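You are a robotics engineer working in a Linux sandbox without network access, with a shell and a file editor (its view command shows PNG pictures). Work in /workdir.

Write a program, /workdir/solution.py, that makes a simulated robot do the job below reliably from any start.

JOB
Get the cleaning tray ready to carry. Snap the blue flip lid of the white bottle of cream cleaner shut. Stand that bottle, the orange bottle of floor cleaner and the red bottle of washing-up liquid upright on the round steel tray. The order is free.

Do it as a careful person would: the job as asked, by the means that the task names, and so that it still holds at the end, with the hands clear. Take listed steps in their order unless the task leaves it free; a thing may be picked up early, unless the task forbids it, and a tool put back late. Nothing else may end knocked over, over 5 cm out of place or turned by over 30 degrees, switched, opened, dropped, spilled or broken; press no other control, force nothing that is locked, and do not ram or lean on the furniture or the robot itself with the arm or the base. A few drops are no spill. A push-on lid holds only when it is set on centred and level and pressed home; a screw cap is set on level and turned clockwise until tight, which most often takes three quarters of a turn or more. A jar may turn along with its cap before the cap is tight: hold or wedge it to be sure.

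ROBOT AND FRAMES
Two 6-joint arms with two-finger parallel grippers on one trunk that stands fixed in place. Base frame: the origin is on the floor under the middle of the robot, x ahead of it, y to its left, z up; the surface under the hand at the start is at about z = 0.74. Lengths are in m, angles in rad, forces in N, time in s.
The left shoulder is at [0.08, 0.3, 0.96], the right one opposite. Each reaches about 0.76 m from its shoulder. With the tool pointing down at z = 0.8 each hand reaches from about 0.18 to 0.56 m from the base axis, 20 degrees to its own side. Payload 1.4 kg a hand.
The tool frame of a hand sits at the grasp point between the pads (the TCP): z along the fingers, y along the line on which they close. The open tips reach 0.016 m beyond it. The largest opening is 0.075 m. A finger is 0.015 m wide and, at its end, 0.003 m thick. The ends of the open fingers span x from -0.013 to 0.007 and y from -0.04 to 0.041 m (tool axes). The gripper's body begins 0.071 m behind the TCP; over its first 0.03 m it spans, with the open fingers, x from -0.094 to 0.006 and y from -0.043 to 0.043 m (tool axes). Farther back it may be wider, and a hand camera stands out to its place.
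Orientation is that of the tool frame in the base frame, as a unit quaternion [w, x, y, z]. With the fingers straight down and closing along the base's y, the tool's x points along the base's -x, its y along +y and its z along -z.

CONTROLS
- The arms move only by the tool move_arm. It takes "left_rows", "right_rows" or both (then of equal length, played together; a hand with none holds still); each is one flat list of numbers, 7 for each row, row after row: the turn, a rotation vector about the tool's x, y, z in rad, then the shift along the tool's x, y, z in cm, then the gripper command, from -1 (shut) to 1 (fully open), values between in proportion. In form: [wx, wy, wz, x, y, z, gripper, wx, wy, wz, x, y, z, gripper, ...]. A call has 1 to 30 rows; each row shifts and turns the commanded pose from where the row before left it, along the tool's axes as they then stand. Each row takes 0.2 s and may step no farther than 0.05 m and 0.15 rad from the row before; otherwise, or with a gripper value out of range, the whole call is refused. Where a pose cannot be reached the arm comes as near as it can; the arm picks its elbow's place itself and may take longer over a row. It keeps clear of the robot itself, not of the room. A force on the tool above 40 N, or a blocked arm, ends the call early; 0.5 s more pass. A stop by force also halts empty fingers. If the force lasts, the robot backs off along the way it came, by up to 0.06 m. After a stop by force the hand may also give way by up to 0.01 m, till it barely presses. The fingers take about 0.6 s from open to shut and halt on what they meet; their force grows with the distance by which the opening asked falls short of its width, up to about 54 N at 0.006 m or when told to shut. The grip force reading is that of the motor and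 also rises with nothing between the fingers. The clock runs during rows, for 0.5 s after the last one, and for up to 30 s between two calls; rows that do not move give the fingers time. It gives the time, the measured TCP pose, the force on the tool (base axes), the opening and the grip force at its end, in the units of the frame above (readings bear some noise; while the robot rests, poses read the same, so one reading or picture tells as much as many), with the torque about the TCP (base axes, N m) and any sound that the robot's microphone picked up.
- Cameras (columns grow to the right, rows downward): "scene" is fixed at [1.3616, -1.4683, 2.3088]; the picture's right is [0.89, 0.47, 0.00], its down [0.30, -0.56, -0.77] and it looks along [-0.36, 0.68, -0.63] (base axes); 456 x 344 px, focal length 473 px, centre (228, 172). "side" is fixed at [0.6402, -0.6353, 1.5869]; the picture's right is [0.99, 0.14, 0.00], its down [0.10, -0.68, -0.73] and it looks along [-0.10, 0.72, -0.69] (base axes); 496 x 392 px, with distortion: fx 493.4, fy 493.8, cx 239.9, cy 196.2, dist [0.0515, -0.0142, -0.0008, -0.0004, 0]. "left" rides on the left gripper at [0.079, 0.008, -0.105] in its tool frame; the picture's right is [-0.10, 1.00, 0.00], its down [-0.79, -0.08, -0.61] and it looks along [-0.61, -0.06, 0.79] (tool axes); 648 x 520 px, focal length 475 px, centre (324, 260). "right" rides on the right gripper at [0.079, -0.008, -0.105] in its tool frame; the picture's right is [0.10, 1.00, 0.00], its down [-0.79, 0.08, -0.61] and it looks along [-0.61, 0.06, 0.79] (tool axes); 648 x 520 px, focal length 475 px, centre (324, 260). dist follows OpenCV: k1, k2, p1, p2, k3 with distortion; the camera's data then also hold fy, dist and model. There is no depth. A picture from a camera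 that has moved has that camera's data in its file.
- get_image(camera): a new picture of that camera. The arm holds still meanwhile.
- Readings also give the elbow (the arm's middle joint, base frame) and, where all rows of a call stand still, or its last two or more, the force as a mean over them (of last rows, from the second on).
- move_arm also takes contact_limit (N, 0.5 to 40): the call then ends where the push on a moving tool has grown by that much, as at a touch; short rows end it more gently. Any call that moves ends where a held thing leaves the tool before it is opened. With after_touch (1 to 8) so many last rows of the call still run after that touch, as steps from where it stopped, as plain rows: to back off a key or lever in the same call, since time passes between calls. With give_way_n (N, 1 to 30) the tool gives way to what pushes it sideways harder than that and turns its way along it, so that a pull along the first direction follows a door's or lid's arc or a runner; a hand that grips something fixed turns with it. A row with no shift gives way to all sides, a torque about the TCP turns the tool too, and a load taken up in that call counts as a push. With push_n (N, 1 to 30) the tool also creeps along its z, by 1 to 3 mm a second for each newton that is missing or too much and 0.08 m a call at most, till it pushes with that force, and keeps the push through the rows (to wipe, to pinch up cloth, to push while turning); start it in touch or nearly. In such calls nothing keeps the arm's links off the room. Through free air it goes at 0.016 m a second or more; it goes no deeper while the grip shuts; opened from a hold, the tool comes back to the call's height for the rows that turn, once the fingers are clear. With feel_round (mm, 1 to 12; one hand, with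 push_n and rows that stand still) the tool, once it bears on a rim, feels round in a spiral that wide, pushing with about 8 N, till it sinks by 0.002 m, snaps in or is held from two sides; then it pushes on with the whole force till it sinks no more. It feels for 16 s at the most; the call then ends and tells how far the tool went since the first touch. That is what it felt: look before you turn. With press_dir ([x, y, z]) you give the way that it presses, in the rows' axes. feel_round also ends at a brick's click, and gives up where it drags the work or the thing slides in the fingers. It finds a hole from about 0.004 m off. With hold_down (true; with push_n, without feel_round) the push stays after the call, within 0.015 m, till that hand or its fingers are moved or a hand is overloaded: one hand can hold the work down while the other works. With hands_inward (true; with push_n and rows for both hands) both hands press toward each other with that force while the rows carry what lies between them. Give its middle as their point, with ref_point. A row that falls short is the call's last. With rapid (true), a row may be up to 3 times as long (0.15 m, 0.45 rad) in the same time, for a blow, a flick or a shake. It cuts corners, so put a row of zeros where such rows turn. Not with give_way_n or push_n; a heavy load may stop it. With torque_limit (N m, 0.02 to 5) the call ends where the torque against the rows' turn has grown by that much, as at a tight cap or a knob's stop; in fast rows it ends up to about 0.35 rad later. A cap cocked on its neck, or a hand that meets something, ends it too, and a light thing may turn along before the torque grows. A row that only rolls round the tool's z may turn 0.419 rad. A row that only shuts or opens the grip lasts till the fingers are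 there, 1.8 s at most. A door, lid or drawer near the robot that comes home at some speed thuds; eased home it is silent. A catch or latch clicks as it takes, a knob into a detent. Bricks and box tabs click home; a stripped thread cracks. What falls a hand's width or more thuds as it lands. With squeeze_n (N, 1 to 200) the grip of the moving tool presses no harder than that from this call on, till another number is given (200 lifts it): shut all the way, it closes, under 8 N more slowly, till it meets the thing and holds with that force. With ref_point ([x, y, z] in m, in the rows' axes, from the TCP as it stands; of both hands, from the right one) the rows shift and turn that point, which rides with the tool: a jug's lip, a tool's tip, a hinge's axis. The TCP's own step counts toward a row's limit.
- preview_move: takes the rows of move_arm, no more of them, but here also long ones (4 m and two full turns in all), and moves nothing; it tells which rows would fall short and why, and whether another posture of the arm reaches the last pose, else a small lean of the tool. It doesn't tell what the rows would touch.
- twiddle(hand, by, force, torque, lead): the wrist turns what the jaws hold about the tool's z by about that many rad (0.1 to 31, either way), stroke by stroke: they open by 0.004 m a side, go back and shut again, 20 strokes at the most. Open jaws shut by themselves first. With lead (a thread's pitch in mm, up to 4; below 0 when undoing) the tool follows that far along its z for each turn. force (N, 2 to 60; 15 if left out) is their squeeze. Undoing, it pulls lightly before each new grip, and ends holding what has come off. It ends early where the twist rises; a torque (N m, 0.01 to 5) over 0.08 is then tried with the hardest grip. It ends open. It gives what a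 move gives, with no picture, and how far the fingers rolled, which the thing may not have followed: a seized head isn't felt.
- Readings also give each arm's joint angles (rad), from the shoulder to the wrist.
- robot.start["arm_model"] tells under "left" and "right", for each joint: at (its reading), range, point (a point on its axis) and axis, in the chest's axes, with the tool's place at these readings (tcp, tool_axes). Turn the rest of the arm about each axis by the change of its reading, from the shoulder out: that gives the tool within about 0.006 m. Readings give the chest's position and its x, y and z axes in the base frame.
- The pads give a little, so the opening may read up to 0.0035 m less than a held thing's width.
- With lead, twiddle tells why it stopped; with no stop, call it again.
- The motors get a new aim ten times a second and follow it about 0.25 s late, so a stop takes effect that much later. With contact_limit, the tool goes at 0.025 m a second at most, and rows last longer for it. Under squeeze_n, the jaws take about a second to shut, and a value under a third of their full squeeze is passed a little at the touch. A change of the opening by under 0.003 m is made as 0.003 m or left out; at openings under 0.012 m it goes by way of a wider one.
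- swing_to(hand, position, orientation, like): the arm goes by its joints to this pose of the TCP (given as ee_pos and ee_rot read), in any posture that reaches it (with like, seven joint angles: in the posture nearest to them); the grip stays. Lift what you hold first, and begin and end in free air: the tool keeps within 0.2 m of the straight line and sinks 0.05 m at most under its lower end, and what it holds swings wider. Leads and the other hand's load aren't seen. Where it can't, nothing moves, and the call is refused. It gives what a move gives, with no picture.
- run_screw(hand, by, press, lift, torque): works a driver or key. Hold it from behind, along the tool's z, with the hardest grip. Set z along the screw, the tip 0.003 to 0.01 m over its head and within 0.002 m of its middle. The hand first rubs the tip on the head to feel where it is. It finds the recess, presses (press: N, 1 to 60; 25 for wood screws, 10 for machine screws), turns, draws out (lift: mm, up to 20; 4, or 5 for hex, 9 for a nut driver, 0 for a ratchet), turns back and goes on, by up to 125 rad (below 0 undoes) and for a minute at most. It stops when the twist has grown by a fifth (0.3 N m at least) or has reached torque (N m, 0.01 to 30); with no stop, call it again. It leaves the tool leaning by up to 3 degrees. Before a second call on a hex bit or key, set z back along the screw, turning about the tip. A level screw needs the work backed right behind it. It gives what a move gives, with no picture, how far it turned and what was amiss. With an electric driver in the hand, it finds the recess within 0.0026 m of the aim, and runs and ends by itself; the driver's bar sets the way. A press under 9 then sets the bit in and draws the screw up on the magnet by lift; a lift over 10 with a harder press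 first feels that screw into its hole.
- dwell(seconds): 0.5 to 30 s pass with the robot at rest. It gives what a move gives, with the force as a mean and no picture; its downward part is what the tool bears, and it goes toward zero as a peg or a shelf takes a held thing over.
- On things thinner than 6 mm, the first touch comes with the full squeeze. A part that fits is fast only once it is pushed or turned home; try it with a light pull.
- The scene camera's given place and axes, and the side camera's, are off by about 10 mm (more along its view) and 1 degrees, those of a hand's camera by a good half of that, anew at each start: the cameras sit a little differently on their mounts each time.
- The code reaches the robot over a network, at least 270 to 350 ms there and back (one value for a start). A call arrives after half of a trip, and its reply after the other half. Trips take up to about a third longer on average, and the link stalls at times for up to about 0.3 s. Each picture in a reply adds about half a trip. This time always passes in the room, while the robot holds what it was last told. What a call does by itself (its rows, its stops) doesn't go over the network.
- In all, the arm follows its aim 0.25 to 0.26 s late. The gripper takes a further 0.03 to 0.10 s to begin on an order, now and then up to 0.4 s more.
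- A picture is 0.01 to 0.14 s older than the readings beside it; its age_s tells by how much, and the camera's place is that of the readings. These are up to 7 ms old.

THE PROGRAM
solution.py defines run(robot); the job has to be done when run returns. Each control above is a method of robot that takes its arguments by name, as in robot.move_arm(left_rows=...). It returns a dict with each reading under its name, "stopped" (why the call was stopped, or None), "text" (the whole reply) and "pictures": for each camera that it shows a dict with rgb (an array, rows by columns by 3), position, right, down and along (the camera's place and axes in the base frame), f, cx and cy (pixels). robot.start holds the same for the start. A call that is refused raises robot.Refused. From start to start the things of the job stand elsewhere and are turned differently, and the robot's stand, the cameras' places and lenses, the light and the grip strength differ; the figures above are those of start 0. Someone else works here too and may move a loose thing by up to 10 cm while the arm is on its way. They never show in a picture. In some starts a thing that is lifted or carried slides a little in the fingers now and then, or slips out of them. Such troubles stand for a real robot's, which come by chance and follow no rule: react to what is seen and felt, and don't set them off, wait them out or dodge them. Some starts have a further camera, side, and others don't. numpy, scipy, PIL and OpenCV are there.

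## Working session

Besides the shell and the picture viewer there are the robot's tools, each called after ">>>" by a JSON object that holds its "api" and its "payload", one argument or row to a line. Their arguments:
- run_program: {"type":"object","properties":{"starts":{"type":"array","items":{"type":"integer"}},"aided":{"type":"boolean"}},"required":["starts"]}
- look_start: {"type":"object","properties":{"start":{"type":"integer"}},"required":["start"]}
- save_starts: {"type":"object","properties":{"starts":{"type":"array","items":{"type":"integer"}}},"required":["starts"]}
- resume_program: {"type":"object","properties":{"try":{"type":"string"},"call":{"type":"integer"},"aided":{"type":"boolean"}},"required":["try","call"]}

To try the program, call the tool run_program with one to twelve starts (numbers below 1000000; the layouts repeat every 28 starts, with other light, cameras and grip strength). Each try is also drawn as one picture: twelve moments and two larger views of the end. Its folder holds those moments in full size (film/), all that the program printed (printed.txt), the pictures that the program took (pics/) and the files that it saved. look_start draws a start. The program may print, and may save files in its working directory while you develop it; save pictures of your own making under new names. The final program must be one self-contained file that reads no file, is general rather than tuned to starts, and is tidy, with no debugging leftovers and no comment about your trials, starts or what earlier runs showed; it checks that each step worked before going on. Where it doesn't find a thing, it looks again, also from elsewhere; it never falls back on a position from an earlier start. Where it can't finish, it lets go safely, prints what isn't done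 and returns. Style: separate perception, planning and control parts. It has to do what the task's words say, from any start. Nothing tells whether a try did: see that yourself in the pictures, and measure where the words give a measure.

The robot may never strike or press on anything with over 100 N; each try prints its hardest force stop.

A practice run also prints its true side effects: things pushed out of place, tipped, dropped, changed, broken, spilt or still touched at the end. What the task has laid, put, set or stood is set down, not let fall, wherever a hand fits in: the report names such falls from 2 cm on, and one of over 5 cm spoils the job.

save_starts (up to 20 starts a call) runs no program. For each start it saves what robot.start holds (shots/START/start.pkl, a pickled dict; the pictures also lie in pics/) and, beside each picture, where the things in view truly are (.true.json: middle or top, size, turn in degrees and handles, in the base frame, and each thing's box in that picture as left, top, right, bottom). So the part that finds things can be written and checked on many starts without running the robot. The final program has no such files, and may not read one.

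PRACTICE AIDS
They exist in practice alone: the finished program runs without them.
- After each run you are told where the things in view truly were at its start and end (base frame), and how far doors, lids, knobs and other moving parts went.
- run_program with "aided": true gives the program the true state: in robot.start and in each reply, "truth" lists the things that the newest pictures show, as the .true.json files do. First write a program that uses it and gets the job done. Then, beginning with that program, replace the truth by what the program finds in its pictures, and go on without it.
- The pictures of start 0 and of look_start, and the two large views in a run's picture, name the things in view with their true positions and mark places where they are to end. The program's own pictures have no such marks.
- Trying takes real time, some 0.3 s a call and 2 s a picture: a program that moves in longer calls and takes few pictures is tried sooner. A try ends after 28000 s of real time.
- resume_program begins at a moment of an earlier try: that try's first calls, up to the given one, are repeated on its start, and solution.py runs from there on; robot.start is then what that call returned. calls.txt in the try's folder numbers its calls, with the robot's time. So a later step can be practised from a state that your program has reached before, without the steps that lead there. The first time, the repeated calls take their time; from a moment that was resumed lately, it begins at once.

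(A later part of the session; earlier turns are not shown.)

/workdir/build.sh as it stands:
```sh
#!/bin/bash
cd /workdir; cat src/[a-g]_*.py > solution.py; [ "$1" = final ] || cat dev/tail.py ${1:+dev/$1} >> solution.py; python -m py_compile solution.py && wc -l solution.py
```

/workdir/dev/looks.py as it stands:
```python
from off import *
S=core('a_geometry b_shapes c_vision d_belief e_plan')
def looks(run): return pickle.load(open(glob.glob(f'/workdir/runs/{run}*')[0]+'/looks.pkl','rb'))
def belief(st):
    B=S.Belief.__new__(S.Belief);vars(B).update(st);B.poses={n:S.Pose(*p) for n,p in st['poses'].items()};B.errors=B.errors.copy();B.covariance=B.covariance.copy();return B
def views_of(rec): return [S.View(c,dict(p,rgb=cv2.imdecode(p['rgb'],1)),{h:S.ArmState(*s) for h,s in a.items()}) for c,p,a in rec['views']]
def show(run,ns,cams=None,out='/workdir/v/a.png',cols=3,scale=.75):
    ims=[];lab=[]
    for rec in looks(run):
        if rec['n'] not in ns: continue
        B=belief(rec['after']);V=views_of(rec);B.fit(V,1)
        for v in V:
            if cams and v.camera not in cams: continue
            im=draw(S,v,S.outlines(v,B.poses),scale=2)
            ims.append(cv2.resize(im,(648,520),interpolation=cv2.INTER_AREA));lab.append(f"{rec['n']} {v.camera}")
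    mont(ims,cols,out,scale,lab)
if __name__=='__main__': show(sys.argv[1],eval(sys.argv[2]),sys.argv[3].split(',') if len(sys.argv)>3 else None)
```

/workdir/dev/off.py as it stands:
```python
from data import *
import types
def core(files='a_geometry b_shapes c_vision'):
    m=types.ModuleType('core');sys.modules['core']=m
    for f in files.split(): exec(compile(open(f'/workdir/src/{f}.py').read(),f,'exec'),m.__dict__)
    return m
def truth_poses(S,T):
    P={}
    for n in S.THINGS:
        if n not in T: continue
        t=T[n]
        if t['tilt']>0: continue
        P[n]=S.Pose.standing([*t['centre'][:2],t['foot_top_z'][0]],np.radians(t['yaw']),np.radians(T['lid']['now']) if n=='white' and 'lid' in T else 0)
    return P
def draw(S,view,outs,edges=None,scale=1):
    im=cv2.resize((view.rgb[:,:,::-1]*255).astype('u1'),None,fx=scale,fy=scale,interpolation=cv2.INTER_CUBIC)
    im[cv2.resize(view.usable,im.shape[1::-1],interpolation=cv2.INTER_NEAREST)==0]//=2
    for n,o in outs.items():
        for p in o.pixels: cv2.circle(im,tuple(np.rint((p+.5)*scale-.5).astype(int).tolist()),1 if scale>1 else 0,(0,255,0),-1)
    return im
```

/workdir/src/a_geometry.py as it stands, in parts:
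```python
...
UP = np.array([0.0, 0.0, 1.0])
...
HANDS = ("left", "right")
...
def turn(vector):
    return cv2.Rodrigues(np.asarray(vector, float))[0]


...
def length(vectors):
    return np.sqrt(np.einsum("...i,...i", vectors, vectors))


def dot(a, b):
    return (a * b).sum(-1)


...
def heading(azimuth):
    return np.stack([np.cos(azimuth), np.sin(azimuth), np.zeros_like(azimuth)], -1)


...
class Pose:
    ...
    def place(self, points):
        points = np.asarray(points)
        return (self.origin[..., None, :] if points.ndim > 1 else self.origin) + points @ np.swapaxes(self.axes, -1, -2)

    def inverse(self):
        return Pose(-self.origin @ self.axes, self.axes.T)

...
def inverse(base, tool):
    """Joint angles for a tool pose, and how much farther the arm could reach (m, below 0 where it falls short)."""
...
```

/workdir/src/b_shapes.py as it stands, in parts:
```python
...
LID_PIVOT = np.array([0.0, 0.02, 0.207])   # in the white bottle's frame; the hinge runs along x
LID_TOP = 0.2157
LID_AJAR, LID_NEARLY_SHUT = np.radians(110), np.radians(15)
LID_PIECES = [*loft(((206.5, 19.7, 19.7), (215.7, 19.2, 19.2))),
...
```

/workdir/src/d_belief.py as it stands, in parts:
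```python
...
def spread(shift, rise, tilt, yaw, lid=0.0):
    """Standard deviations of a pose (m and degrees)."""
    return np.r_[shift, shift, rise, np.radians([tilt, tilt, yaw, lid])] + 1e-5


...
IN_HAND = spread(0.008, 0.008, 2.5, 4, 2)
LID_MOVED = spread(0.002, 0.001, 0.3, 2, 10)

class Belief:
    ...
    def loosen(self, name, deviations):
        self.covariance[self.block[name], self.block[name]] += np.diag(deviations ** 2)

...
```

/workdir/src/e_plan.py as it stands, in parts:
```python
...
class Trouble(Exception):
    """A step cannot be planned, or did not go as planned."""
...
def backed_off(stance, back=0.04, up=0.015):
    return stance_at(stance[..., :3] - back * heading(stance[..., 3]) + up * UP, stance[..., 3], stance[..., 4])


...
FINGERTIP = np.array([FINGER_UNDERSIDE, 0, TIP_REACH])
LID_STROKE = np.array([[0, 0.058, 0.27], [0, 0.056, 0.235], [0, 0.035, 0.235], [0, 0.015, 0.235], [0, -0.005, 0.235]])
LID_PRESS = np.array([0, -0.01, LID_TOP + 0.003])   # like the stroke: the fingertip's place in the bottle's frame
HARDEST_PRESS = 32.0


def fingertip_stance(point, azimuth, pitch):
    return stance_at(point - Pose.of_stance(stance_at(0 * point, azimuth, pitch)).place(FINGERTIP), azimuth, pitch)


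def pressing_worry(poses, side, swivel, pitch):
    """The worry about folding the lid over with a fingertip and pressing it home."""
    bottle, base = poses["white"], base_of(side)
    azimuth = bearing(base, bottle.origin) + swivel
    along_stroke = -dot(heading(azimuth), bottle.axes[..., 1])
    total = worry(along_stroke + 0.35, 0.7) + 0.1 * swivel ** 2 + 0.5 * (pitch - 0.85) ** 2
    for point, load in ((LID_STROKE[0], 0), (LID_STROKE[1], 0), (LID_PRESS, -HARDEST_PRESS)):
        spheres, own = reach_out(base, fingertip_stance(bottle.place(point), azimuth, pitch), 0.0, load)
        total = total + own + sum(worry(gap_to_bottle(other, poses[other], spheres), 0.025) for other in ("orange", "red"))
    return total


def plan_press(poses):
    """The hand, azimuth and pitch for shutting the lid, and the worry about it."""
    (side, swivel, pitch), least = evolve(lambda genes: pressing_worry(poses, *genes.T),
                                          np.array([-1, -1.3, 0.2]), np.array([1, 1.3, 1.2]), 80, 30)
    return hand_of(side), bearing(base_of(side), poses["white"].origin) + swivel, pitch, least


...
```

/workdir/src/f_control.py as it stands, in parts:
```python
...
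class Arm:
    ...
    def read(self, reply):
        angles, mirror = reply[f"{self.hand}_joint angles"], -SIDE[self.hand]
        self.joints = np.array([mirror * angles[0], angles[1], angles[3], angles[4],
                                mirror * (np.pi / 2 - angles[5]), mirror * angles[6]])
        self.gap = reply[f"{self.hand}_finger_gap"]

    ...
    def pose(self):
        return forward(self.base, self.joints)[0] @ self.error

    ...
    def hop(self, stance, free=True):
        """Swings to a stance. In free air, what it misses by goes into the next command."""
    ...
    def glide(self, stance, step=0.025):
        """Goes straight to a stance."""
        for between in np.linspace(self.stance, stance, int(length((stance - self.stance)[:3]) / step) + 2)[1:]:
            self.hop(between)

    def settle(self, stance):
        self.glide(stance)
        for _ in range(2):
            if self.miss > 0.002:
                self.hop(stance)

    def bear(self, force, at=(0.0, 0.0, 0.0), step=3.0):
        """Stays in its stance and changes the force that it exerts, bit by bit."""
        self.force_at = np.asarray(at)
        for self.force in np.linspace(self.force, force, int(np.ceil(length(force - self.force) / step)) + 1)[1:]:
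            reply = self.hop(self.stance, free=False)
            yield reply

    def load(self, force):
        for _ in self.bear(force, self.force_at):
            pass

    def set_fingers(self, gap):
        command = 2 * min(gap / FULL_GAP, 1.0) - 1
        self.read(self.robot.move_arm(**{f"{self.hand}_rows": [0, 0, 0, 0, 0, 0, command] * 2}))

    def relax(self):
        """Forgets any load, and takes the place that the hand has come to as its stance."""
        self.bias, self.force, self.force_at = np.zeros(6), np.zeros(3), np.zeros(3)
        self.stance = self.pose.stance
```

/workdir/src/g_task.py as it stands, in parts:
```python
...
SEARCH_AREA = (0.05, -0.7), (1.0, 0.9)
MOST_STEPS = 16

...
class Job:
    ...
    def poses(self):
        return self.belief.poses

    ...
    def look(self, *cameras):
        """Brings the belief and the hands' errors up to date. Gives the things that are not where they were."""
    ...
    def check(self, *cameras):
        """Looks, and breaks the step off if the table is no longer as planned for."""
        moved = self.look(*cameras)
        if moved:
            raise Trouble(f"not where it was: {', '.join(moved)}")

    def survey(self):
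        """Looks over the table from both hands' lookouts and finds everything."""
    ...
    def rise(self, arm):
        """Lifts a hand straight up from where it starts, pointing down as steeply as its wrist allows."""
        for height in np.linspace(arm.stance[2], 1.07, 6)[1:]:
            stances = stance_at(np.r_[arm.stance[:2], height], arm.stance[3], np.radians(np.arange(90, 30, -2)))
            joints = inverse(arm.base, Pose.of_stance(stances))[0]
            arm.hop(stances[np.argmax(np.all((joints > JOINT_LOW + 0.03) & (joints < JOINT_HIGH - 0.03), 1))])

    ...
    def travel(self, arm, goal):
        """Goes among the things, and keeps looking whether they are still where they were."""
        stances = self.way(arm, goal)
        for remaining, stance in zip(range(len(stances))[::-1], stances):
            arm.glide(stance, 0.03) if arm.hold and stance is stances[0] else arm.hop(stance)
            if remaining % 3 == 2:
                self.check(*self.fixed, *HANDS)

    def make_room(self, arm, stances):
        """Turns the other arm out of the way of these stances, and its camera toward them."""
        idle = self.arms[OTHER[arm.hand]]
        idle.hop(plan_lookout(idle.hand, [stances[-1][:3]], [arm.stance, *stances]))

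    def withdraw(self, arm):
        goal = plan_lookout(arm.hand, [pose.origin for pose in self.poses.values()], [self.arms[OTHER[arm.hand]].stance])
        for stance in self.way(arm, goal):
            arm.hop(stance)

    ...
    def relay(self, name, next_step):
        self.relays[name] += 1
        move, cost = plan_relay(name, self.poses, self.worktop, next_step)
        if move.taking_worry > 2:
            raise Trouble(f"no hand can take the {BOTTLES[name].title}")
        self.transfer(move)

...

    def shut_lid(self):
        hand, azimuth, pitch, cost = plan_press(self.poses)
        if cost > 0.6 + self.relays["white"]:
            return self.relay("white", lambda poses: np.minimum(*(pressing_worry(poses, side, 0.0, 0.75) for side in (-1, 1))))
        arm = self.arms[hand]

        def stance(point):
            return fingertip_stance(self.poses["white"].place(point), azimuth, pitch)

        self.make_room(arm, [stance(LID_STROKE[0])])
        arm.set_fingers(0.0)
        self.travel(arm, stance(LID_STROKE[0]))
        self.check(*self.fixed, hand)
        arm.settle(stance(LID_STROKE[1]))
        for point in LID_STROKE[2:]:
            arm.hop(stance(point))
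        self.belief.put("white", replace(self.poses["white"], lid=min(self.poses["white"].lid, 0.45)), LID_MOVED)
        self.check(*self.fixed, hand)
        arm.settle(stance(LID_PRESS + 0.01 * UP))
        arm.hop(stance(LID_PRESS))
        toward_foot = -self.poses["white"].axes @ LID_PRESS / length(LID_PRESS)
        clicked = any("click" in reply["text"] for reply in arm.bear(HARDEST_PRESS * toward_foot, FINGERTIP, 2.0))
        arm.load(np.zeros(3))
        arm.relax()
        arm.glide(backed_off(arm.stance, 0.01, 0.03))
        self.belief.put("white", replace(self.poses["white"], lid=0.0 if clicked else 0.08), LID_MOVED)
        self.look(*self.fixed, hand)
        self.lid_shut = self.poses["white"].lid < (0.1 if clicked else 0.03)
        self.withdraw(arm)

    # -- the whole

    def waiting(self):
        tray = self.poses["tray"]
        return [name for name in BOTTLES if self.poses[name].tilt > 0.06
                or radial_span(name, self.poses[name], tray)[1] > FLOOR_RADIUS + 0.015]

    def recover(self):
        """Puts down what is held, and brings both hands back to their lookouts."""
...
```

```bash
cd /workdir && cat dev/p3.py; ls dev; ls runs; cat last.sh
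```

```text
def run(robot):
  try: run2(robot)
  finally: dump()
def run2(robot):
    L=Arm(robot,'left');A=Arm(robot,'right')
    for X in (L,A):
        X.go(X.cp+[0,0,.08],tag='up');X.go(X.cp+[0,0,.12],tool_axes(0,1.0),tag='up')
    L.swing((.33,.25,1.03),tool_axes(-.9,.95));snap(robot,'left')
    w=truth(robot.start,W_);l=truth(robot.start,LID)
    c=np.array(w['centre']);pv=np.array(l['pivot']);back=pv-c;back[2]=0;back/=np.linalg.norm(back);c[2]=pv[2]
    R=tool_axes(.65,.8);tip=R[:,2]*.016
    A.setgrip(-1)
    A.swing(c+back*.0+[0,0,.085]-tip,R)
    A.go(c+back*.055+[0,0,.07]-tip)
    p=c+back*.055+[0,0,.028]-tip;A.go(p)
    A.go(c-back*.005+[0,0,.03]-tip,step=.005)
    A.go(c-back*.010+[0,0,.014]-tip,R,step=.005);snap(robot,'left');snap(robot,'right')
    A.at=np.array([0,0,.016])
    for f in range(2,26,2):
        r=A.go(force=(-UP+back*.04)*f,tag=f'push {f}',n=3)
        if 'click' in r['text']:break
    tell(robot,[W_,LID],'left');snap(robot,'right')
    A.go(force=[0,0,0],tag='relax')
    A.go(A.cp+[0,0,.05]);tell(robot,[W_,LID],'left')
    A.setgrip(1);A.at=np.zeros(3)
    g=c+[0,0,-.006];R=tool_axes(.65,.2)
    A.swing(g-R[:,2]*.09+[0,0,.04],R);snap(robot,'right');snap(robot,'left')
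    A.go(g-R[:,2]*.06);A.settle();snap(robot,'right')
    A.go(g,step=.01);snap(robot,'right');tell(robot,[W_,LID],'left')
    A.setgrip(-1);snap(robot,'right');tell(robot,[W_,LID],'left')
    for f in (2,4,6):
        A.go(g+[0,0,.01],force=UP*f,step=.01,tag=f'lift {f}');tell(robot,[W_,LID],'left')
    A.go(g+[0,0,.07],step=.01,tag=f'lift');tell(robot,[W_,LID],'left');A.settle();tell(robot,[W_,LID],'left');snap(robot,'right')
    print('trim torque',A.trim*STIFFNESS,'per N',torques(A.hand,A.q,UP))
    t=np.array(truth(robot.start,T_)['centre'])
    A.go([t[0],t[1],A.cp[2]],tool_axes(.25,.2),step=.02,tag='over');A.settle();tell(robot,[W_,LID],'left');snap(robot,'side');snap(robot,'right')
    for i in range(4):
        A.go(A.cp-[0,0,.02],step=.005,tag='lower');tell(robot,[W_,LID],'left')
    A.go(A.cp+[0,0,.012],force=[0,0,0],trim=np.zeros(6),tag='unload',n=6);tell(robot,[W_,LID],'left')
    A.setgrip(1);tell(robot,[W_,LID],'left')
    A.go(A.cp-A.cR[:,2]*.08+[0,0,.03]);tell(robot,[W_,LID,T_],'side')
blk.py
camfit.py
cams.pkl
ctl.py
ctl2.py
data.py
fr.py
kin.py
kin2.py
lay.py
looks.py
off.py
p1.py
p10.py
p11.py
p2.py
p3.py
p4.py
p5.py
p6.py
p7.py
p8.py
p9.py
par.sh
shapefit.py
t1.py
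t10.py
t11.py
t12.py
t13.py
t14.py
t15.py
t16.py
t17.py
t2.py
t3.py
t4.py
t5.py
t6.py
t7.py
t8.py
t9.py
tail.py
003_start0
004_start0
005_start0
006_start0
007_start6
008_start6
009_start3
010_start3
011_start6
012_start4
013_start4
014_start20
015_start20
015_start48
016_start48
017_start112
017_start113
017_start114
017_start115
017_start116
017_start117
017_start118
017_start119
017_start120
017_start121
017_start122
017_start123
018_start124
018_start125
018_start126
018_start127
018_start128
018_start129
018_start130
018_start131
019_start132
019_start133
019_start134
019_start135
019_start136
019_start137
019_start138
019_start139
020_start146
020_start160
020_start174
021_start0
021_start1
021_start2
022_start0
ls -d runs/*/ | sort -V | tail -${1:-1}
```

```bash
cd /workdir && head -40 runs/022_start0/printed.txt | cut -c1-260; sed -n 60,80p runs/022_start0/calls.txt | cut -c1-260; cd dev && python looks.py 022 '[69,78]' 
```

```text
#10 t=12 survey 
  #45 look sdlr | w s0.80/427 2,-0,-1 y0 t0/0 L108/110 | o s0.69/296 3,1,-1 y0 t0/0 | r s0.73/304 4,-0,-0 y-3 t0/0 | t s0.90/326 2,-1,-1  0.5s
#45 t=68 shut_lid 
   plan_press ['left', -0.59, 0.85, 0.0] 0s
  #53 look sdlr | w s0.79/427 2,-0,-1 y0 t0/0 L108/110 | o s0.69/295 3,1,-1 y0 t0/0 | r s0.70/265 4,0,-0 y-2 t0/0 | t s0.90/319 2,-1,-1 | off [2 0 2]  0.6s
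  #63 look sdlr | w s0.81/532 3,-1,-1 y0 t0/0 L108/110 | o s0.67/387 4,-0,-1 y0 t0/0 | r s0.71/399 5,-1,-0 y-2 t0/0 | t s0.90/360 2,-2,-1 | off [-2 -1  1]  0.7s
  #69 look sdl | w s0.79/348 3,-0,-1 y0 t0/0 L108/110 | o s0.64/263 4,0,-1 y0 t0/0 | r s0.69/216 5,-1,-0 y-2 t0/0 | t s0.92/306 2,-1,-1 | off [ 1 -1  1]  0.5s
  #78 look sdl | w s0.05/302 2,131,79 y25 t0/90 L26/105 | o s0.68/194 4,-0,-1 y0 t0/0 | r s0.68/215 5,-1,-0 y-2 t0/0 | t s0.91/292 3,-1,-1 | off [-1  0  0] ['tray'] 2.8s
Trouble: not where it was: tray.
  #85 look sdlr | w s0.11/373 112,32,79 y58 t0/90 L26/105 | o s0.66/273 4,0,-1 y-0 t0/0 | r s0.70/275 5,-1,-0 y-2 t0/0 | t s0.91/316 3,-1,-1 | off [0 0 1] ['white'] 2.9s
#85 t=111 withdraw 
  #94 look sdlr | w s0.18/427 15,-30,79 y78 t0/90 L26/105 | o s0.65/435 4,0,-0 y-0 t0/0 | r s0.74/430 5,-1,-0 y-2 t0/0 | t s0.89/339 3,-1,-1 ['white'] 2.9s
#94 t=123 shut_lid 
   plan_press ['right', 0.35, 0.85, 0.0] 0s
  #102 look sdlr | w s0.17/407 16,-30,79 y78 t0/90 L26/105 | o s0.65/433 4,0,-1 y-0 t0/0 | r s0.70/273 5,-0,-0 y-1 t0/0 | t s0.89/352 3,-1,-1 | off [0 0 1]  2.7s
  #108 look sdr | w s0.20/284 15,-31,79 y78 t0/90 L26/105 | o s0.69/310 4,0,-0 y-0 t0/0 | r s0.71/336 5,-1,-0 y-2 t0/0 | t s0.91/270 3,-2,-1 | off [-2  1  0]  2.0s
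  #117 look sdr | w s0.20/278 15,-32,79 y78 t0/90 L26/105 | o s0.64/252 4,0,-0 y-0 t0/0 | r s0.70/339 5,-0,-0 y-1 t0/0 | t s0.90/268 3,-1,-1 | off [0 0 1]  2.0s
#138 t=181 load 32->0 gap 0.0 off [-158.662  -51.783 -130.417] F [0.4, -0.8, -3.8]
  #157 look sdr | w s0.20/293 15,-31,79 y77 t0/90 L5/105 | o s0.63/259 4,-0,-0 y-0 t0/0 | r s0.70/339 5,-0,-0 y-1 t0/0 | t s0.91/275 3,-2,-1 | off [ 0 -1 -2]  1.6s
#157 t=199 withdraw 
  #166 look sdlr | w s0.19/412 16,-31,79 y78 t0/90 L5/105 | o s0.65/484 4,0,-0 y-0 t0/0 | r s0.68/286 6,-1,-0 y-1 t0/0 | t s0.90/387 3,-2,-1  2.6s
#166 t=209 shut_lid 
   plan_press ['right', 0.35, 0.85, 0.0] 0s
  #174 look sdlr | w s0.20/377 16,-31,79 y78 t0/90 L5/105 | o s0.66/400 5,0,-0 y-1 t0/0 | r s0.72/318 6,-1,-0 y-2 t0/0 | t s0.90/447 3,-2,-1  2.1s
  #180 look sdr | w s0.21/279 16,-31,79 y77 t0/90 L5/105 | o s0.67/312 5,-0,-0 y-0 t0/0 | r s0.71/336 6,-1,-0 y-2 t0/0 | t s0.90/270 3,-2,-1 | off [-1  2 -3]  1.6s
  #189 look sdr | w s0.19/282 16,-32,79 y77 t0/90 L5/105 | o s0.65/251 5,-0,-0 y-0 t0/0 | r s0.71/339 6,-1,-0 y-1 t0/0 | t s0.90/269 3,-2,-1 | off [1 1 0]  1.6s
#208 t=262 load 32->0 gap 0.0 off [-158.979  -51.609 -129.235] F [-0.7, -1.1, -2.2]
  #227 look sdr | w s0.19/289 16,-32,79 y77 t1/90 L5/105 | o s0.64/256 5,-0,-0 y-1 t0/0 | r s0.70/338 6,-1,-0 y-1 t0/0 | t s0.89/273 3,-2,-1 | off [ 0 -1 -2]  1.8s
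#227 t=280 withdraw 
  #235 look sdlr | w s0.20/387 16,-32,79 y77 t1/90 L5/105 | o s0.66/400 5,0,-0 y-1 t0/0 | r s0.65/239 6,-1,-0 y-1 t0/0 | t s0.89/435 3,-2,-1  2.3s
#235 t=289 shut_lid 
   plan_press ['right', 0.34, 0.85, 0.0] 0s
  #243 look sdlr | w s0.20/365 16,-32,79 y76 t1/90 L5/105 | o s0.66/405 5,0,-0 y-1 t0/0 | r s0.73/335 7,-1,-0 y-2 t0/0 | t s0.90/457 4,-2,-1  2.1s
  #249 look sdr | w s0.21/279 16,-32,79 y76 t1/90 L5/105 | o s0.69/307 5,-0,-0 y-0 t0/0 | r s0.71/336 7,-1,-0 y-2 t0/0 | t s0.91/270 4,-2,-1 | off [-1  0  0]  1.8s
  #258 look sdr | w s0.19/279 17,-32,80 y76 t1/90 L5/105 | o s0.65/249 5,-0,-0 y-0 t0/0 | r s0.71/339 7,-1,-0 y-2 t0/0 | t s0.90/267 4,-2,-1 | off [2 0 0]  1.8s
#277 t=342 load 32->0 gap 0.0 off [-160.047  -52.267 -130.508] F [1.2, -0.5, -2.5]
  #296 look sdr | w s0.20/289 17,-32,80 y76 t1/90 L5/105 | o s0.62/258 5,-0,-0 y-0 t0/0 | r s0.69/339 7,-1,-0 y-1 t0/0 | t s0.91/275 4,-2,-1 | off [ 1  0 -1]  1.7s
#296 t=360 withdraw 
  #305 look sdlr | w s0.22/383 17,-32,80 y76 t1/90 L5/105 | o s0.66/406 5,0,-0 y-1 t0/0 | r s0.65/239 7,-1,-0 y-1 t0/0 | t s0.89/434 4,-2,-1  2.4s
#305 t=370 shut_lid 
60 87.8 s get_image
61 88.3 s get_image
62 88.9 s get_image
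63 89.5 s get_image
64 91.5 s swing_to
65 92.7 s swing_to
66 94.1 s dwell
67 94.5 s get_image
68 95.1 s get_image
69 95.6 s get_image
70 97.5 s swing_to
71 98.6 s swing_to
72 99.7 s swing_to
73 100.9 s swing_to
74 102.0 s swing_to
75 103.4 s dwell
76 103.7 s get_image
77 104.3 s get_image
78 104.8 s get_image
79 108.9 s swing_to
80 110.0 s swing_to
```

View /workdir/v/a.png

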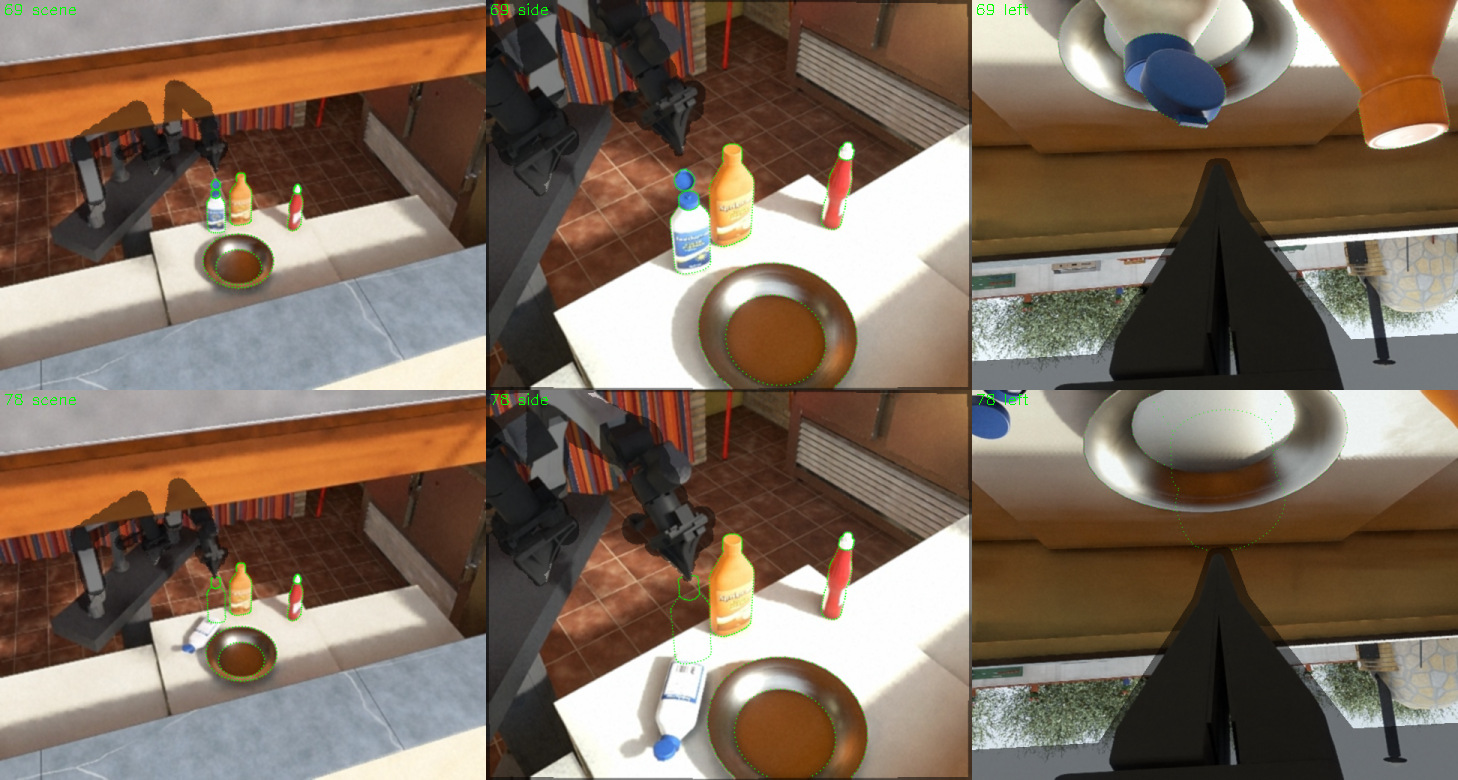

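```bash
cd /workdir && grep -l "push 2" runs/00*/printed.txt; for r in 005 006; do grep -n -i "lid\|push" runs/${r}_*/printed.txt | cut -c1-220 | head -20; done; python - <<'E'
import json,glob
d=json.load(open(glob.glob('shots/0/pics/*side.true.json')[0]))
for t in (d if isinstance(d,list) else d.get('things',d)):
    print(t)
E
```

```text
runs/006_start0/printed.txt
13:push 5 t=29.5 right cmd [0.4738 0.0065 0.9753] dp [-0.   1.7 -0.3] dr [ 1.  -1.5 -0.1] F [7.1 5.8 8.3] 0.0 
16:push 10 t=34.1 right cmd [0.4738 0.0065 0.9753] dp [15.2 11.9  0. ] dr [ 4.6 -6.4 -0. ] F [ 2.9  1.5 10.2] 0.0 
20:push 15 t=38.8 right cmd [0.4738 0.0065 0.9753] dp [  6.4   4.3 -75.6] dr [ 1.2 -2.5 -0.1] F [-0.4  0.2  1.7] 0.0 
12:push 2 r [0.47  0.006 0.974] dp [-1.2  4.1  1.4] dq [ 0.4  0.1 -0.2 -0.2  0.   0.4] F [2.4 2.4 4.8] 0.0 
13:push 4 r [0.47  0.006 0.973] dp [-1.5  3.9  0.8] dq [ 0.4  0.1 -0.2 -0.1  0.1  0.2] F [1.6 2.6 4.6] 0.0 
14:push 6 r [0.469 0.007 0.972] dp [-2.2  4.4 -0.5] dq [ 0.5  0.1  0.1 -0.4  0.   0.2] F [-3.3 -2.   3.9] 0.0 
15:push 8 r [0.47  0.006 0.971] dp [-2.1  3.4 -1.2] dq [ 0.4  0.1  0.1 -0.2  0.   0.2] F [-0.2  1.1  6.4] 0.0 
16:push 10 r [0.469 0.006 0.971] dp [-2.7  3.6 -1.9] dq [ 0.5  0.1  0.3 -0.3  0.1  0.2] F [ 1.9  3.2 10.7] 0.0 
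18:push 12 r [0.468 0.005 0.968] dp [-3.3  2.7 -4.1] dq [ 0.4  0.1  0.7 -0.4  0.1  0.1] F [ 1.5  1.3 10.5] 0.0 
{'name': 'cream cleaner flip lid', 'centre': [0.463, 0.045, 0.964], 'handles': [[0.461, 0.049, 0.986]], 'moves': 'turns', 'axis': [-0.91, -0.42, 0.0], 'pivot': [0.467, 0.036, 0.947], 'now': 110.0, 'shut_open': [0.0, 150.0], 'box': [192, 169, 213, 192]}
{'name': 'cream cleaner', 'centre': [0.476, 0.018, 0.843], 'size': [0.08, 0.046, 0.205], 'yaw': 25.0, 'tilt': 0, 'foot_top_z': [0.74, 0.945], 'box': [188, 192, 229, 275]}
{'name': 'round tray', 'centre': [0.67, -0.132, 0.763], 'size': [0.3, 0.285, 0.046], 'yaw': -62.0, 'tilt': 0, 'foot_top_z': [0.74, 0.786], 'box': [217, 264, 380, 399]}
{'name': 'cleaner bottle', 'centre': [0.547, 0.12, 0.864], 'size': [0.1, 0.062, 0.248], 'yaw': 38.0, 'tilt': 0, 'foot_top_z': [0.74, 0.988], 'box': [228, 163, 274, 247]}
{'name': 'washing-up liquid', 'centre': [0.784, 0.207, 0.852], 'size': [0.078, 0.05, 0.225], 'yaw': 82.0, 'tilt': 0, 'foot_top_z': [0.74, 0.965], 'box': [343, 143, 376, 231]}
{'name': 'lid', 'centre': [0.547, 0.12, 0.979], 'size': [0.04, 0.04, 0.024], 'yaw': 38.0, 'tilt': 0, 'foot_top_z': [0.967, 0.991], 'box': [242, 144, 261, 166]}
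```

```bash
cd /workdir && cat > dev/x1.py <<'E'
def tru(job, hand):
    SPY.get_image(camera='scene'); SPY.pics = []
    t = SPY.truth
    return t['lid']['now'], t['cream cleaner' if 0 else 'white']['tilt'], np.array(t['white']['centre'])
def experiment(self):
    for arm in self.arms.values(): self.rise(arm)
    self.survey(); self.look(*self.fixed, *HANDS)
    hand, azimuth, pitch, cost = plan_press(self.poses)
    if cost > 0.6: return
    arm = self.arms[hand]
    print('along', -dot(heading(azimuth), self.poses['white'].axes[:, 1]))
    def stance(point): return fingertip_stance(self.poses["white"].place(point), azimuth, pitch)
    self.make_room(arm, [stance(LID_STROKE[0])]); arm.set_fingers(0.0)
    self.travel(arm, stance(LID_STROKE[0])); self.check(*self.fixed, hand)
    arm.settle(stance(LID_STROKE[1])); self.check(*self.fixed, hand)
    row = ''; c0 = tru(self, hand)[2]
    for y in np.arange(0.052, -0.006, -0.004):
        arm.hop(stance(np.array([0, y, 0.235])))
        lid, tilt, c = tru(self, hand)
        tip = self.poses['white'].inverse().place(arm.pose.place(FINGERTIP)) * 1000
        row += f' ({tip[0]:.0f},{tip[1]:.0f},{tip[2]:.0f}) L{lid:.0f} t{tilt:.0f} d{length(c - c0) * 1000:.0f};'
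        if tilt > 5: break
    print(row)
Job.do = experiment
E
./build.sh x1.py
```

```text
1630 solution.py
```

>>> {"api": "run_program", "payload": {
  "starts": [0,1,2,3],
  "aided": true
}}

```text
start 0: the program ran to its end; ended at 129 s after 106 calls; force stops 0; side effects: cream cleaner lid is still touched; picture: runs/023_start0/film.png
truly, at the start (base frame, m): cream cleaner flip lid middle [0.463, 0.045, 0.964], turned to 110.0 degrees (shut 0.0, open 150.0); cream cleaner middle [0.476, 0.018, 0.843], turned 25.0 degrees; round tray middle [0.67, -0.132, 0.763], turned -62.0 degrees; cleaner bottle middle [0.547, 0.12, 0.864], turned 38.0 degrees; washing-up liquid middle [0.784, 0.207, 0.852], turned 82.0 degrees; lid middle [0.547, 0.12, 0.979], turned 38.0 degrees
truly, at the end (base frame, m): cream cleaner flip lid middle [0.474, 0.022, 0.961], turned to 33.8 degrees (shut 0.0, open 150.0); cream cleaner middle [0.476, 0.018, 0.843], turned 25.0 degrees; round tray middle [0.67, -0.132, 0.763], turned -62.0 degrees; cleaner bottle middle [0.547, 0.12, 0.864], turned 38.0 degrees; washing-up liquid middle [0.784, 0.207, 0.852], turned 82.0 degrees; lid middle [0.547, 0.12, 0.979], turned 38.0 degrees
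truly, parts that move: cream cleaner flip lid turns from 0 (shut) to 150 (open) degrees: 110 at the start, 33.8 to 110 on the way, 33.8 at the end
#10 t=12 survey 
  #45 look sdlr | w s0.81/427 2,0,-1 y0 t0/0 L108/110 | o s0.68/297 3,1,-1 y0 t0/0 | r s0.73/309 4,-0,-0 y-3 t0/0 | t s0.91/328 2,-1,-1  0.6s
   plan_press ['left', -0.59, 0.85, 0.0] 0s
along 0.8579617243606107
  #53 look sdlr | w s0.80/426 2,0,-1 y0 t0/0 L108/110 | o s0.69/295 3,1,-1 y0 t0/0 | r s0.72/279 4,0,-0 y-3 t0/0 | t s0.90/318 2,-1,-1 | off [2 0 3]  0.5s
  #63 look sdlr | w s0.81/533 3,-1,-1 y0 t0/0 L108/110 | o s0.66/384 4,-0,-1 y0 t0/0 | r s0.71/394 5,-1,-0 y-3 t0/0 | t s0.90/357 2,-2,-1 | off [-2  0  1]  0.7s
  #69 look sdl | w s0.79/347 3,-0,-1 y0 t0/0 L108/110 | o s0.64/262 4,0,-1 y0 t0/0 | r s0.68/216 5,-1,-0 y-2 t0/0 | t s0.92/305 2,-1,-1 | off [ 0 -1  2]  0.5s
  #75 look sdl | w s0.80/355 3,-0,-1 y0 t0/0 L108/110 | o s0.64/247 4,0,-1 y-0 t0/0 | r s0.68/213 5,-0,-0 y-2 t0/0 | t s0.92/307 2,-1,-1 | off [ 0 -1  2]  0.5s
 (-0,53,233) L110 t0 d0; (1,47,237) L108 t0 d0; (1,45,238) L103 t0 d0; (1,39,240) L93 t0 d0; (1,34,238) L82 t0 d0; (-1,32,231) L76 t0 d0; (-2,29,231) L72 t0 d0; (0,24,234) L64 t0 d0; (-1,21,234) L60 t0 d0; (-0,17,234) L55 t0 d0; (-0,12,234) L50 t0 d0; (0,8,235) L46 t0 d0; (0,3,235) L40 t0 d0; (0,-1,236) L36 t0 d0; (-0,-3,236) L34 t0 d0;
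calls 106 cpu 28

start 1: the program ran to its end; ended at 126 s after 117 calls; force stops 0; side effects: cream cleaner lid is still touched; picture: runs/023_start1/film.png
truly, at the start (base frame, m): cream cleaner flip lid middle [0.501, -0.206, 0.964], turned to 110.0 degrees (shut 0.0, open 150.0); cream cleaner middle [0.489, -0.234, 0.843], turned -23.0 degrees; round tray middle [0.805, -0.112, 0.763], turned -56.0 degrees; cleaner bottle middle [0.543, 0.095, 0.864], turned 0.0 degrees; washing-up liquid middle [0.79, 0.233, 0.852], turned 69.0 degrees; lid middle [0.543, 0.095, 0.979], turned 0.0 degrees
truly, at the end (base frame, m): cream cleaner flip lid middle [0.491, -0.229, 0.961], turned to 33.9 degrees (shut 0.0, open 150.0); cream cleaner middle [0.489, -0.234, 0.843], turned -23.0 degrees; round tray middle [0.805, -0.112, 0.763], turned -56.0 degrees; cleaner bottle middle [0.543, 0.095, 0.864], turned 0.0 degrees; washing-up liquid middle [0.79, 0.233, 0.852], turned 69.0 degrees; lid middle [0.543, 0.095, 0.979], turned 0.0 degrees
truly, parts that move: cream cleaner flip lid turns from 0 (shut) to 150 (open) degrees: 110 at the start, 33.9 to 110 on the way, 33.9 at the end
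#10 t=11 survey 
  #45 look sdlr | w s0.67/208 0,0,-0 y-0 t0/0 L108/110 | o s0.79/373 1,0,-0 y1 t0/0 | r s0.70/296 1,1,0 y-0 t0/0 | t s0.88/340 1,-1,-0  0.5s
   plan_press ['left', -0.9, 0.51, 0.06] 0s
along 0.4765415447848035
  #55 look sdlr | w s0.75/348 0,0,-0 y-0 t0/0 L108/110 | o s0.77/254 1,0,-0 y1 t0/0 | r s0.68/270 1,1,0 y-0 t0/0 | t s0.86/372 1,-1,-0 | off [0 1 1]  0.5s
  #65 look sdlr | w s0.75/349 0,0,-0 y0 t0/0 L108/110 | o s0.72/314 1,0,0 y1 t0/0 | r s0.70/393 1,1,0 y-0 t0/0 | t s0.85/372 1,-1,-0 | off [-1  0 -2]  0.6s
  #74 look sdlr | w s0.76/386 -0,-0,0 y-0 t0/0 L108/110 | o s0.77/254 0,0,0 y1 t0/0 | r s0.67/269 1,1,0 y0 t0/0 | t s0.87/392 0,-1,-0 | off [ 2  2 -3]  0.6s
  #80 look sdl | w s0.71/277 -0,-0,0 y0 t0/0 L109/110 | o s0.76/254 0,0,0 y1 t0/0 | r s0.67/269 1,0,0 y0 t0/0 | t s0.88/281 0,-1,-0 | off [-1  2  1]  0.4s
  #86 look sdl | w s0.70/318 -1,-1,0 y0 t0/0 L109/110 | o s0.77/254 -0,-0,0 y1 t0/0 | r s0.67/269 1,0,0 y0 t0/0 | t s0.88/281 -0,-2,0 | off [ 2  3 -1]  0.4s
 (0,54,236) L110 t0 d0; (0,48,235) L110 t0 d0; (1,44,236) L110 t0 d0; (-0,40,235) L105 t0 d0; (1,37,235) L96 t0 d0; (0,33,236) L90 t0 d0; (-0,29,235) L83 t0 d0; (-0,24,235) L76 t0 d0; (1,20,235) L70 t0 d0; (0,15,235) L62 t0 d0; (-1,12,234) L56 t0 d0; (-0,8,235) L49 t0 d0; (-0,3,236) L44 t0 d0; (0,1,236) L40 t0 d0; (-0,-4,235) L34 t0 d0;
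calls 117 cpu 24

start 2: the program ran to its end; ended at 134 s after 110 calls; force stops 0; side effects: cream cleaner lid is still touched; picture: runs/023_start2/film.png
truly, at the start (base frame, m): cream cleaner flip lid middle [0.484, -0.121, 0.964], turned to 110.0 degrees (shut 0.0, open 150.0); cream cleaner middle [0.457, -0.135, 0.843], turned -62.0 degrees; round tray middle [0.812, 0.139, 0.763], turned -149.0 degrees; cleaner bottle middle [0.52, 0.041, 0.864], turned -108.0 degrees; washing-up liquid middle [0.414, 0.237, 0.852], turned -136.0 degrees; lid middle [0.52, 0.041, 0.979], turned -108.0 degrees
truly, at the end (base frame, m): cream cleaner flip lid middle [0.461, -0.133, 0.961], turned to 32.0 degrees (shut 0.0, open 150.0); cream cleaner middle [0.457, -0.135, 0.843], turned -62.0 degrees; round tray middle [0.812, 0.139, 0.763], turned -149.0 degrees; cleaner bottle middle [0.52, 0.041, 0.864], turned -108.0 degrees; washing-up liquid middle [0.414, 0.237, 0.852], turned -136.0 degrees; lid middle [0.52, 0.041, 0.979], turned -108.0 degrees
truly, parts that move: cream cleaner flip lid turns from 0 (shut) to 150 (open) degrees: 110 at the start, 32 to 110 on the way, 32 at the end
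#10 t=12 survey 
  #45 look sdlr | w s0.78/439 -1,-1,-0 y0 t0/0 L108/110 | o s0.72/377 -1,-0,-0 y-0 t0/0 | r s0.77/289 -1,0,0 y2 t0/0 | t s0.88/266 -0,0,-1  0.6s
   plan_press ['left', -1.19, 0.66, 0.07] 0s
along 0.11689052470690164
  #57 look sdlr | w s0.79/433 -1,-1,-0 y0 t0/0 L108/110 | o s0.78/364 -1,-0,-0 y0 t0/0 | r s0.83/278 -1,1,0 y2 t0/0 | t s0.86/397 -1,0,-2 | off [ 0  0 -3]  0.6s
  #65 look sdlr | w s0.80/525 -2,-1,0 y0 t0/0 L108/110 | o s0.77/395 -2,-0,-0 y0 t0/0 | r s0.80/220 -2,0,1 y3 t0/0 | t s0.89/282 -1,0,-1 | off [-2  3 -6]  0.5s
  #71 look sdl | w s0.82/352 -2,-1,0 y0 t0/0 L108/110 | o s0.80/254 -2,-1,-0 y1 t0/0 | r s0.80/215 -2,0,1 y3 t0/0 | t s0.88/242 -2,-0,-1 | off [1 3 1]  0.5s
  #79 look sdl | w s0.80/401 -2,-1,0 y1 t0/0 L108/110 | o s0.79/253 -3,-1,0 y1 t0/0 | r s0.80/213 -3,-0,1 y3 t0/0 | t s0.89/242 -2,-0,-1 | off [-1 -1  0]  0.4s
 (1,52,236) L110 t0 d0; (1,48,235) L110 t0 d0; (-2,44,234) L108 t0 d0; (1,42,236) L106 t0 d0; (1,36,237) L98 t0 d0; (-1,31,233) L88 t0 d0; (-0,28,235) L85 t0 d0; (0,24,235) L76 t0 d0; (0,19,235) L68 t0 d0; (0,16,235) L60 t0 d0; (0,12,234) L52 t0 d0; (1,9,236) L47 t0 d0; (-0,4,236) L41 t0 d0; (-0,0,235) L35 t0 d0; (-1,-4,235) L32 t0 d0;
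calls 110 cpu 25

start 3: the program ran to its end; ended at 121 s after 103 calls; force stops 0; side effects: cream cleaner lid is still touched; picture: runs/023_start3/film.png
truly, at the start (base frame, m): cream cleaner flip lid middle [0.54, 0.011, 0.964], turned to 110.0 degrees (shut 0.0, open 150.0); cream cleaner middle [0.532, 0.04, 0.843], turned -166.0 degrees; round tray middle [0.757, -0.26, 0.763], turned -58.0 degrees; cleaner bottle middle [0.581, 0.139, 0.864], turned -62.0 degrees; washing-up liquid middle [0.771, 0.192, 0.852], turned -72.0 degrees; lid middle [0.581, 0.139, 0.979], turned -62.0 degrees
truly, at the end (base frame, m): cream cleaner flip lid middle [0.534, 0.036, 0.961], turned to 32.3 degrees (shut 0.0, open 150.0); cream cleaner middle [0.532, 0.04, 0.843], turned -166.0 degrees; round tray middle [0.757, -0.26, 0.763], turned -58.0 degrees; cleaner bottle middle [0.581, 0.139, 0.864], turned -62.0 degrees; washing-up liquid middle [0.771, 0.192, 0.852], turned -72.0 degrees; lid middle [0.581, 0.139, 0.979], turned -62.0 degrees
truly, parts that move: cream cleaner flip lid turns from 0 (shut) to 150 (open) degrees: 110 at the start, 32.3 to 110 on the way, 32.3 at the end
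#10 t=11 survey 
  #45 look sdlr | w s0.84/300 2,4,-1 y-0 t0/0 L109/110 | o s0.72/299 2,3,0 y1 t0/0 | r s0.63/233 2,4,-0 y1 t0/0 | t s0.93/328 3,3,-1  0.5s
   plan_press ['right', 0.63, 0.84, 0.0] 0s
along 0.37512896041277644
  #58 look sdlr | w s0.80/516 3,4,-1 y0 t0/0 L108/110 | o s0.73/356 2,3,0 y1 t0/0 | r s0.70/348 3,4,-0 y1 t0/0 | t s0.91/434 3,3,-1 | off [1 0 0]  0.7s
  #64 look sdr | w s0.82/315 3,3,-1 y-0 t0/0 L108/110 | o s0.71/294 3,3,0 y0 t0/0 | r s0.69/298 3,4,-0 y0 t0/0 | t s0.93/328 3,3,-1 | off [1 0 3]  0.5s
  #72 look sdr | w s0.84/353 3,3,-1 y-0 t0/0 L108/110 | o s0.71/301 2,3,0 y0 t0/0 | r s0.66/285 3,4,-0 y0 t0/0 | t s0.93/328 3,3,-1 | off [ 2 -1 -2]  0.5s
 (0,52,234) L110 t0 d0; (2,48,239) L110 t0 d0; (-2,44,241) L109 t0 d0; (0,41,236) L100 t0 d0; (0,37,235) L93 t0 d0; (-0,30,237) L84 t0 d0; (0,28,235) L78 t0 d0; (0,24,235) L73 t0 d0; (1,20,235) L68 t0 d0; (0,17,235) L60 t0 d0; (-0,12,235) L52 t0 d0; (-1,9,236) L47 t0 d0; (-1,3,236) L41 t0 d0; (0,-1,236) L37 t0 d0; (0,-4,234) L32 t0 d0;
calls 103 cpu 24
```

```bash
cd /workdir && python - <<'E'
import re
p='src/e_plan.py';s=open(p).read()
a=s.index('LID_STROKE = ');b=s.index('def fingertip_stance')
s=s[:a]+'''HARDEST_PRESS = 32.0


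def on_lid(angle):
    """The fingertip's place, in the bottle's frame, that holds the lid at an angle."""
    return LID_PIVOT + turn([-angle, 0, 0]) @ [0, -0.029, LID_TOP - LID_PIVOT[2] + 0.002]


def behind_lid(angle, back=0.018, up=0.0):
    return on_lid(angle) + turn([-min(angle, np.pi / 2), 0, 0]) @ [0, 0, back] + up * UP


def lid_stroke(angle):
    """Fingertip places, with the lid's angle at each. The steps are short, since a quick push tips the bottle."""
    return ([(behind_lid(angle, back), angle) for back in (0.0135, 0.009, 0.0045)]
            + [(on_lid(a), a) for a in np.linspace(angle, LID_CATCH, int((angle - LID_CATCH) / 0.13) + 2)])


'''+s[b:]
s=s.replace('''    for point, load in ((LID_STROKE[0], 0), (LID_STROKE[1], 0), (LID_PRESS, -HARDEST_PRESS)):''','''    for point, load in ((behind_lid(bottle.lid, up=0.035), 0), (behind_lid(bottle.lid), 0), (on_lid(0), -HARDEST_PRESS)):''')
open(p,'w').write(s)
p='src/b_shapes.py';s=open(p).read()
s=s.replace("LID_AJAR, LID_NEARLY_SHUT = np.radians(110), np.radians(15)","LID_AJAR, LID_NEARLY_SHUT, LID_CATCH = np.radians([110, 15, 5])")
open(p,'w').write(s)
p='src/d_belief.py';s=open(p).read()
s=s.replace("LID_MOVED = spread(0.002, 0.001, 0.3, 2, 10)","LID_MOVED = spread(0.002, 0.001, 1, 2, 10)")
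open(p,'w').write(s)
p='src/g_task.py';s=open(p).read()
a=s.index('    def shut_lid(self):');b=s.index('    # -- the whole')
s=s[:a]+'''    def see_lid(self, arm, expected):
        self.poses["white"] = replace(self.poses["white"], lid=min(self.poses["white"].lid, expected))
        self.belief.loosen("white", LID_MOVED)
        self.check(*self.fixed, arm.hand)

    def fold_lid(self, arm, stance):
        """Pushes the lid over as far as its catch. Goes back the same way if the bottle leans or the lid stays behind."""
        bottle, stroke = self.poses["white"], lid_stroke(self.poses["white"].lid)
        for step, (point, angle) in enumerate(stroke):
            arm.hop(stance(bottle.place(point)))
            if step % 5 == 0 and step or step == len(stroke) - 1:
                self.see_lid(arm, angle)
                if self.poses["white"].tilt > 0.045 or self.poses["white"].lid > angle + 0.4:
                    for earlier, _ in stroke[step - 1::-1]:
                        arm.hop(stance(bottle.place(earlier)))
                    raise Trouble("the lid did not give way")

    def press_lid(self, arm):
        """Presses ever harder toward the bottle's foot, till the catch clicks."""
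        toward_foot = self.poses["white"].origin - self.poses["white"].place(on_lid(0))
        start, clicked = arm.stance, False
        for reply in arm.bear(HARDEST_PRESS * toward_foot / length(toward_foot), FINGERTIP, 2.0):
            clicked = "click" in reply["text"]
            if clicked or length(arm.pose.origin - start[:3]) > 0.014:
                break
        arm.load(np.zeros(3))
        arm.relax()
        arm.glide(backed_off(arm.stance, 0.01, 0.03), 0.012)
        self.see_lid(arm, 0.0 if clicked else LID_CATCH)
        self.lid_shut = self.poses["white"].lid < (0.1 if clicked else 0.03)

    def shut_lid(self):
        hand, azimuth, pitch, cost = plan_press(self.poses)
        if cost > 0.6 + self.relays["white"]:
            return self.relay("white", lambda poses: np.minimum(*(pressing_worry(poses, side, 0.0, 0.75) for side in (-1, 1))))
        arm, angle = self.arms[hand], self.poses["white"].lid

        def stance(point):
            return fingertip_stance(point, azimuth, pitch)

        above = stance(self.poses["white"].place(behind_lid(angle, up=0.035)))
        self.make_room(arm, [above])
        arm.set_fingers(0.0)
        self.travel(arm, above)
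        self.check(*self.fixed, hand)
        arm.settle(stance(self.poses["white"].place(behind_lid(angle))))
        self.check(*self.fixed, hand)
        self.fold_lid(arm, stance)
        self.press_lid(arm)
        self.withdraw(arm)

'''+s[b:]
s=s.replace("MOST_STEPS = 16","MOST_STEPS = 8")
s=s.replace('''        for remaining, stance in zip(range(len(stances))[::-1], stances):
            arm.glide(stance, 0.03) if arm.hold and stance is stances[0] else arm.hop(stance)
''','''        for remaining, stance in zip(range(len(stances))[::-1], stances):
            arm.hop(stance)
''')
open(p,'w').write(s)
E
./build.sh
```

```text
1640 solution.py
```

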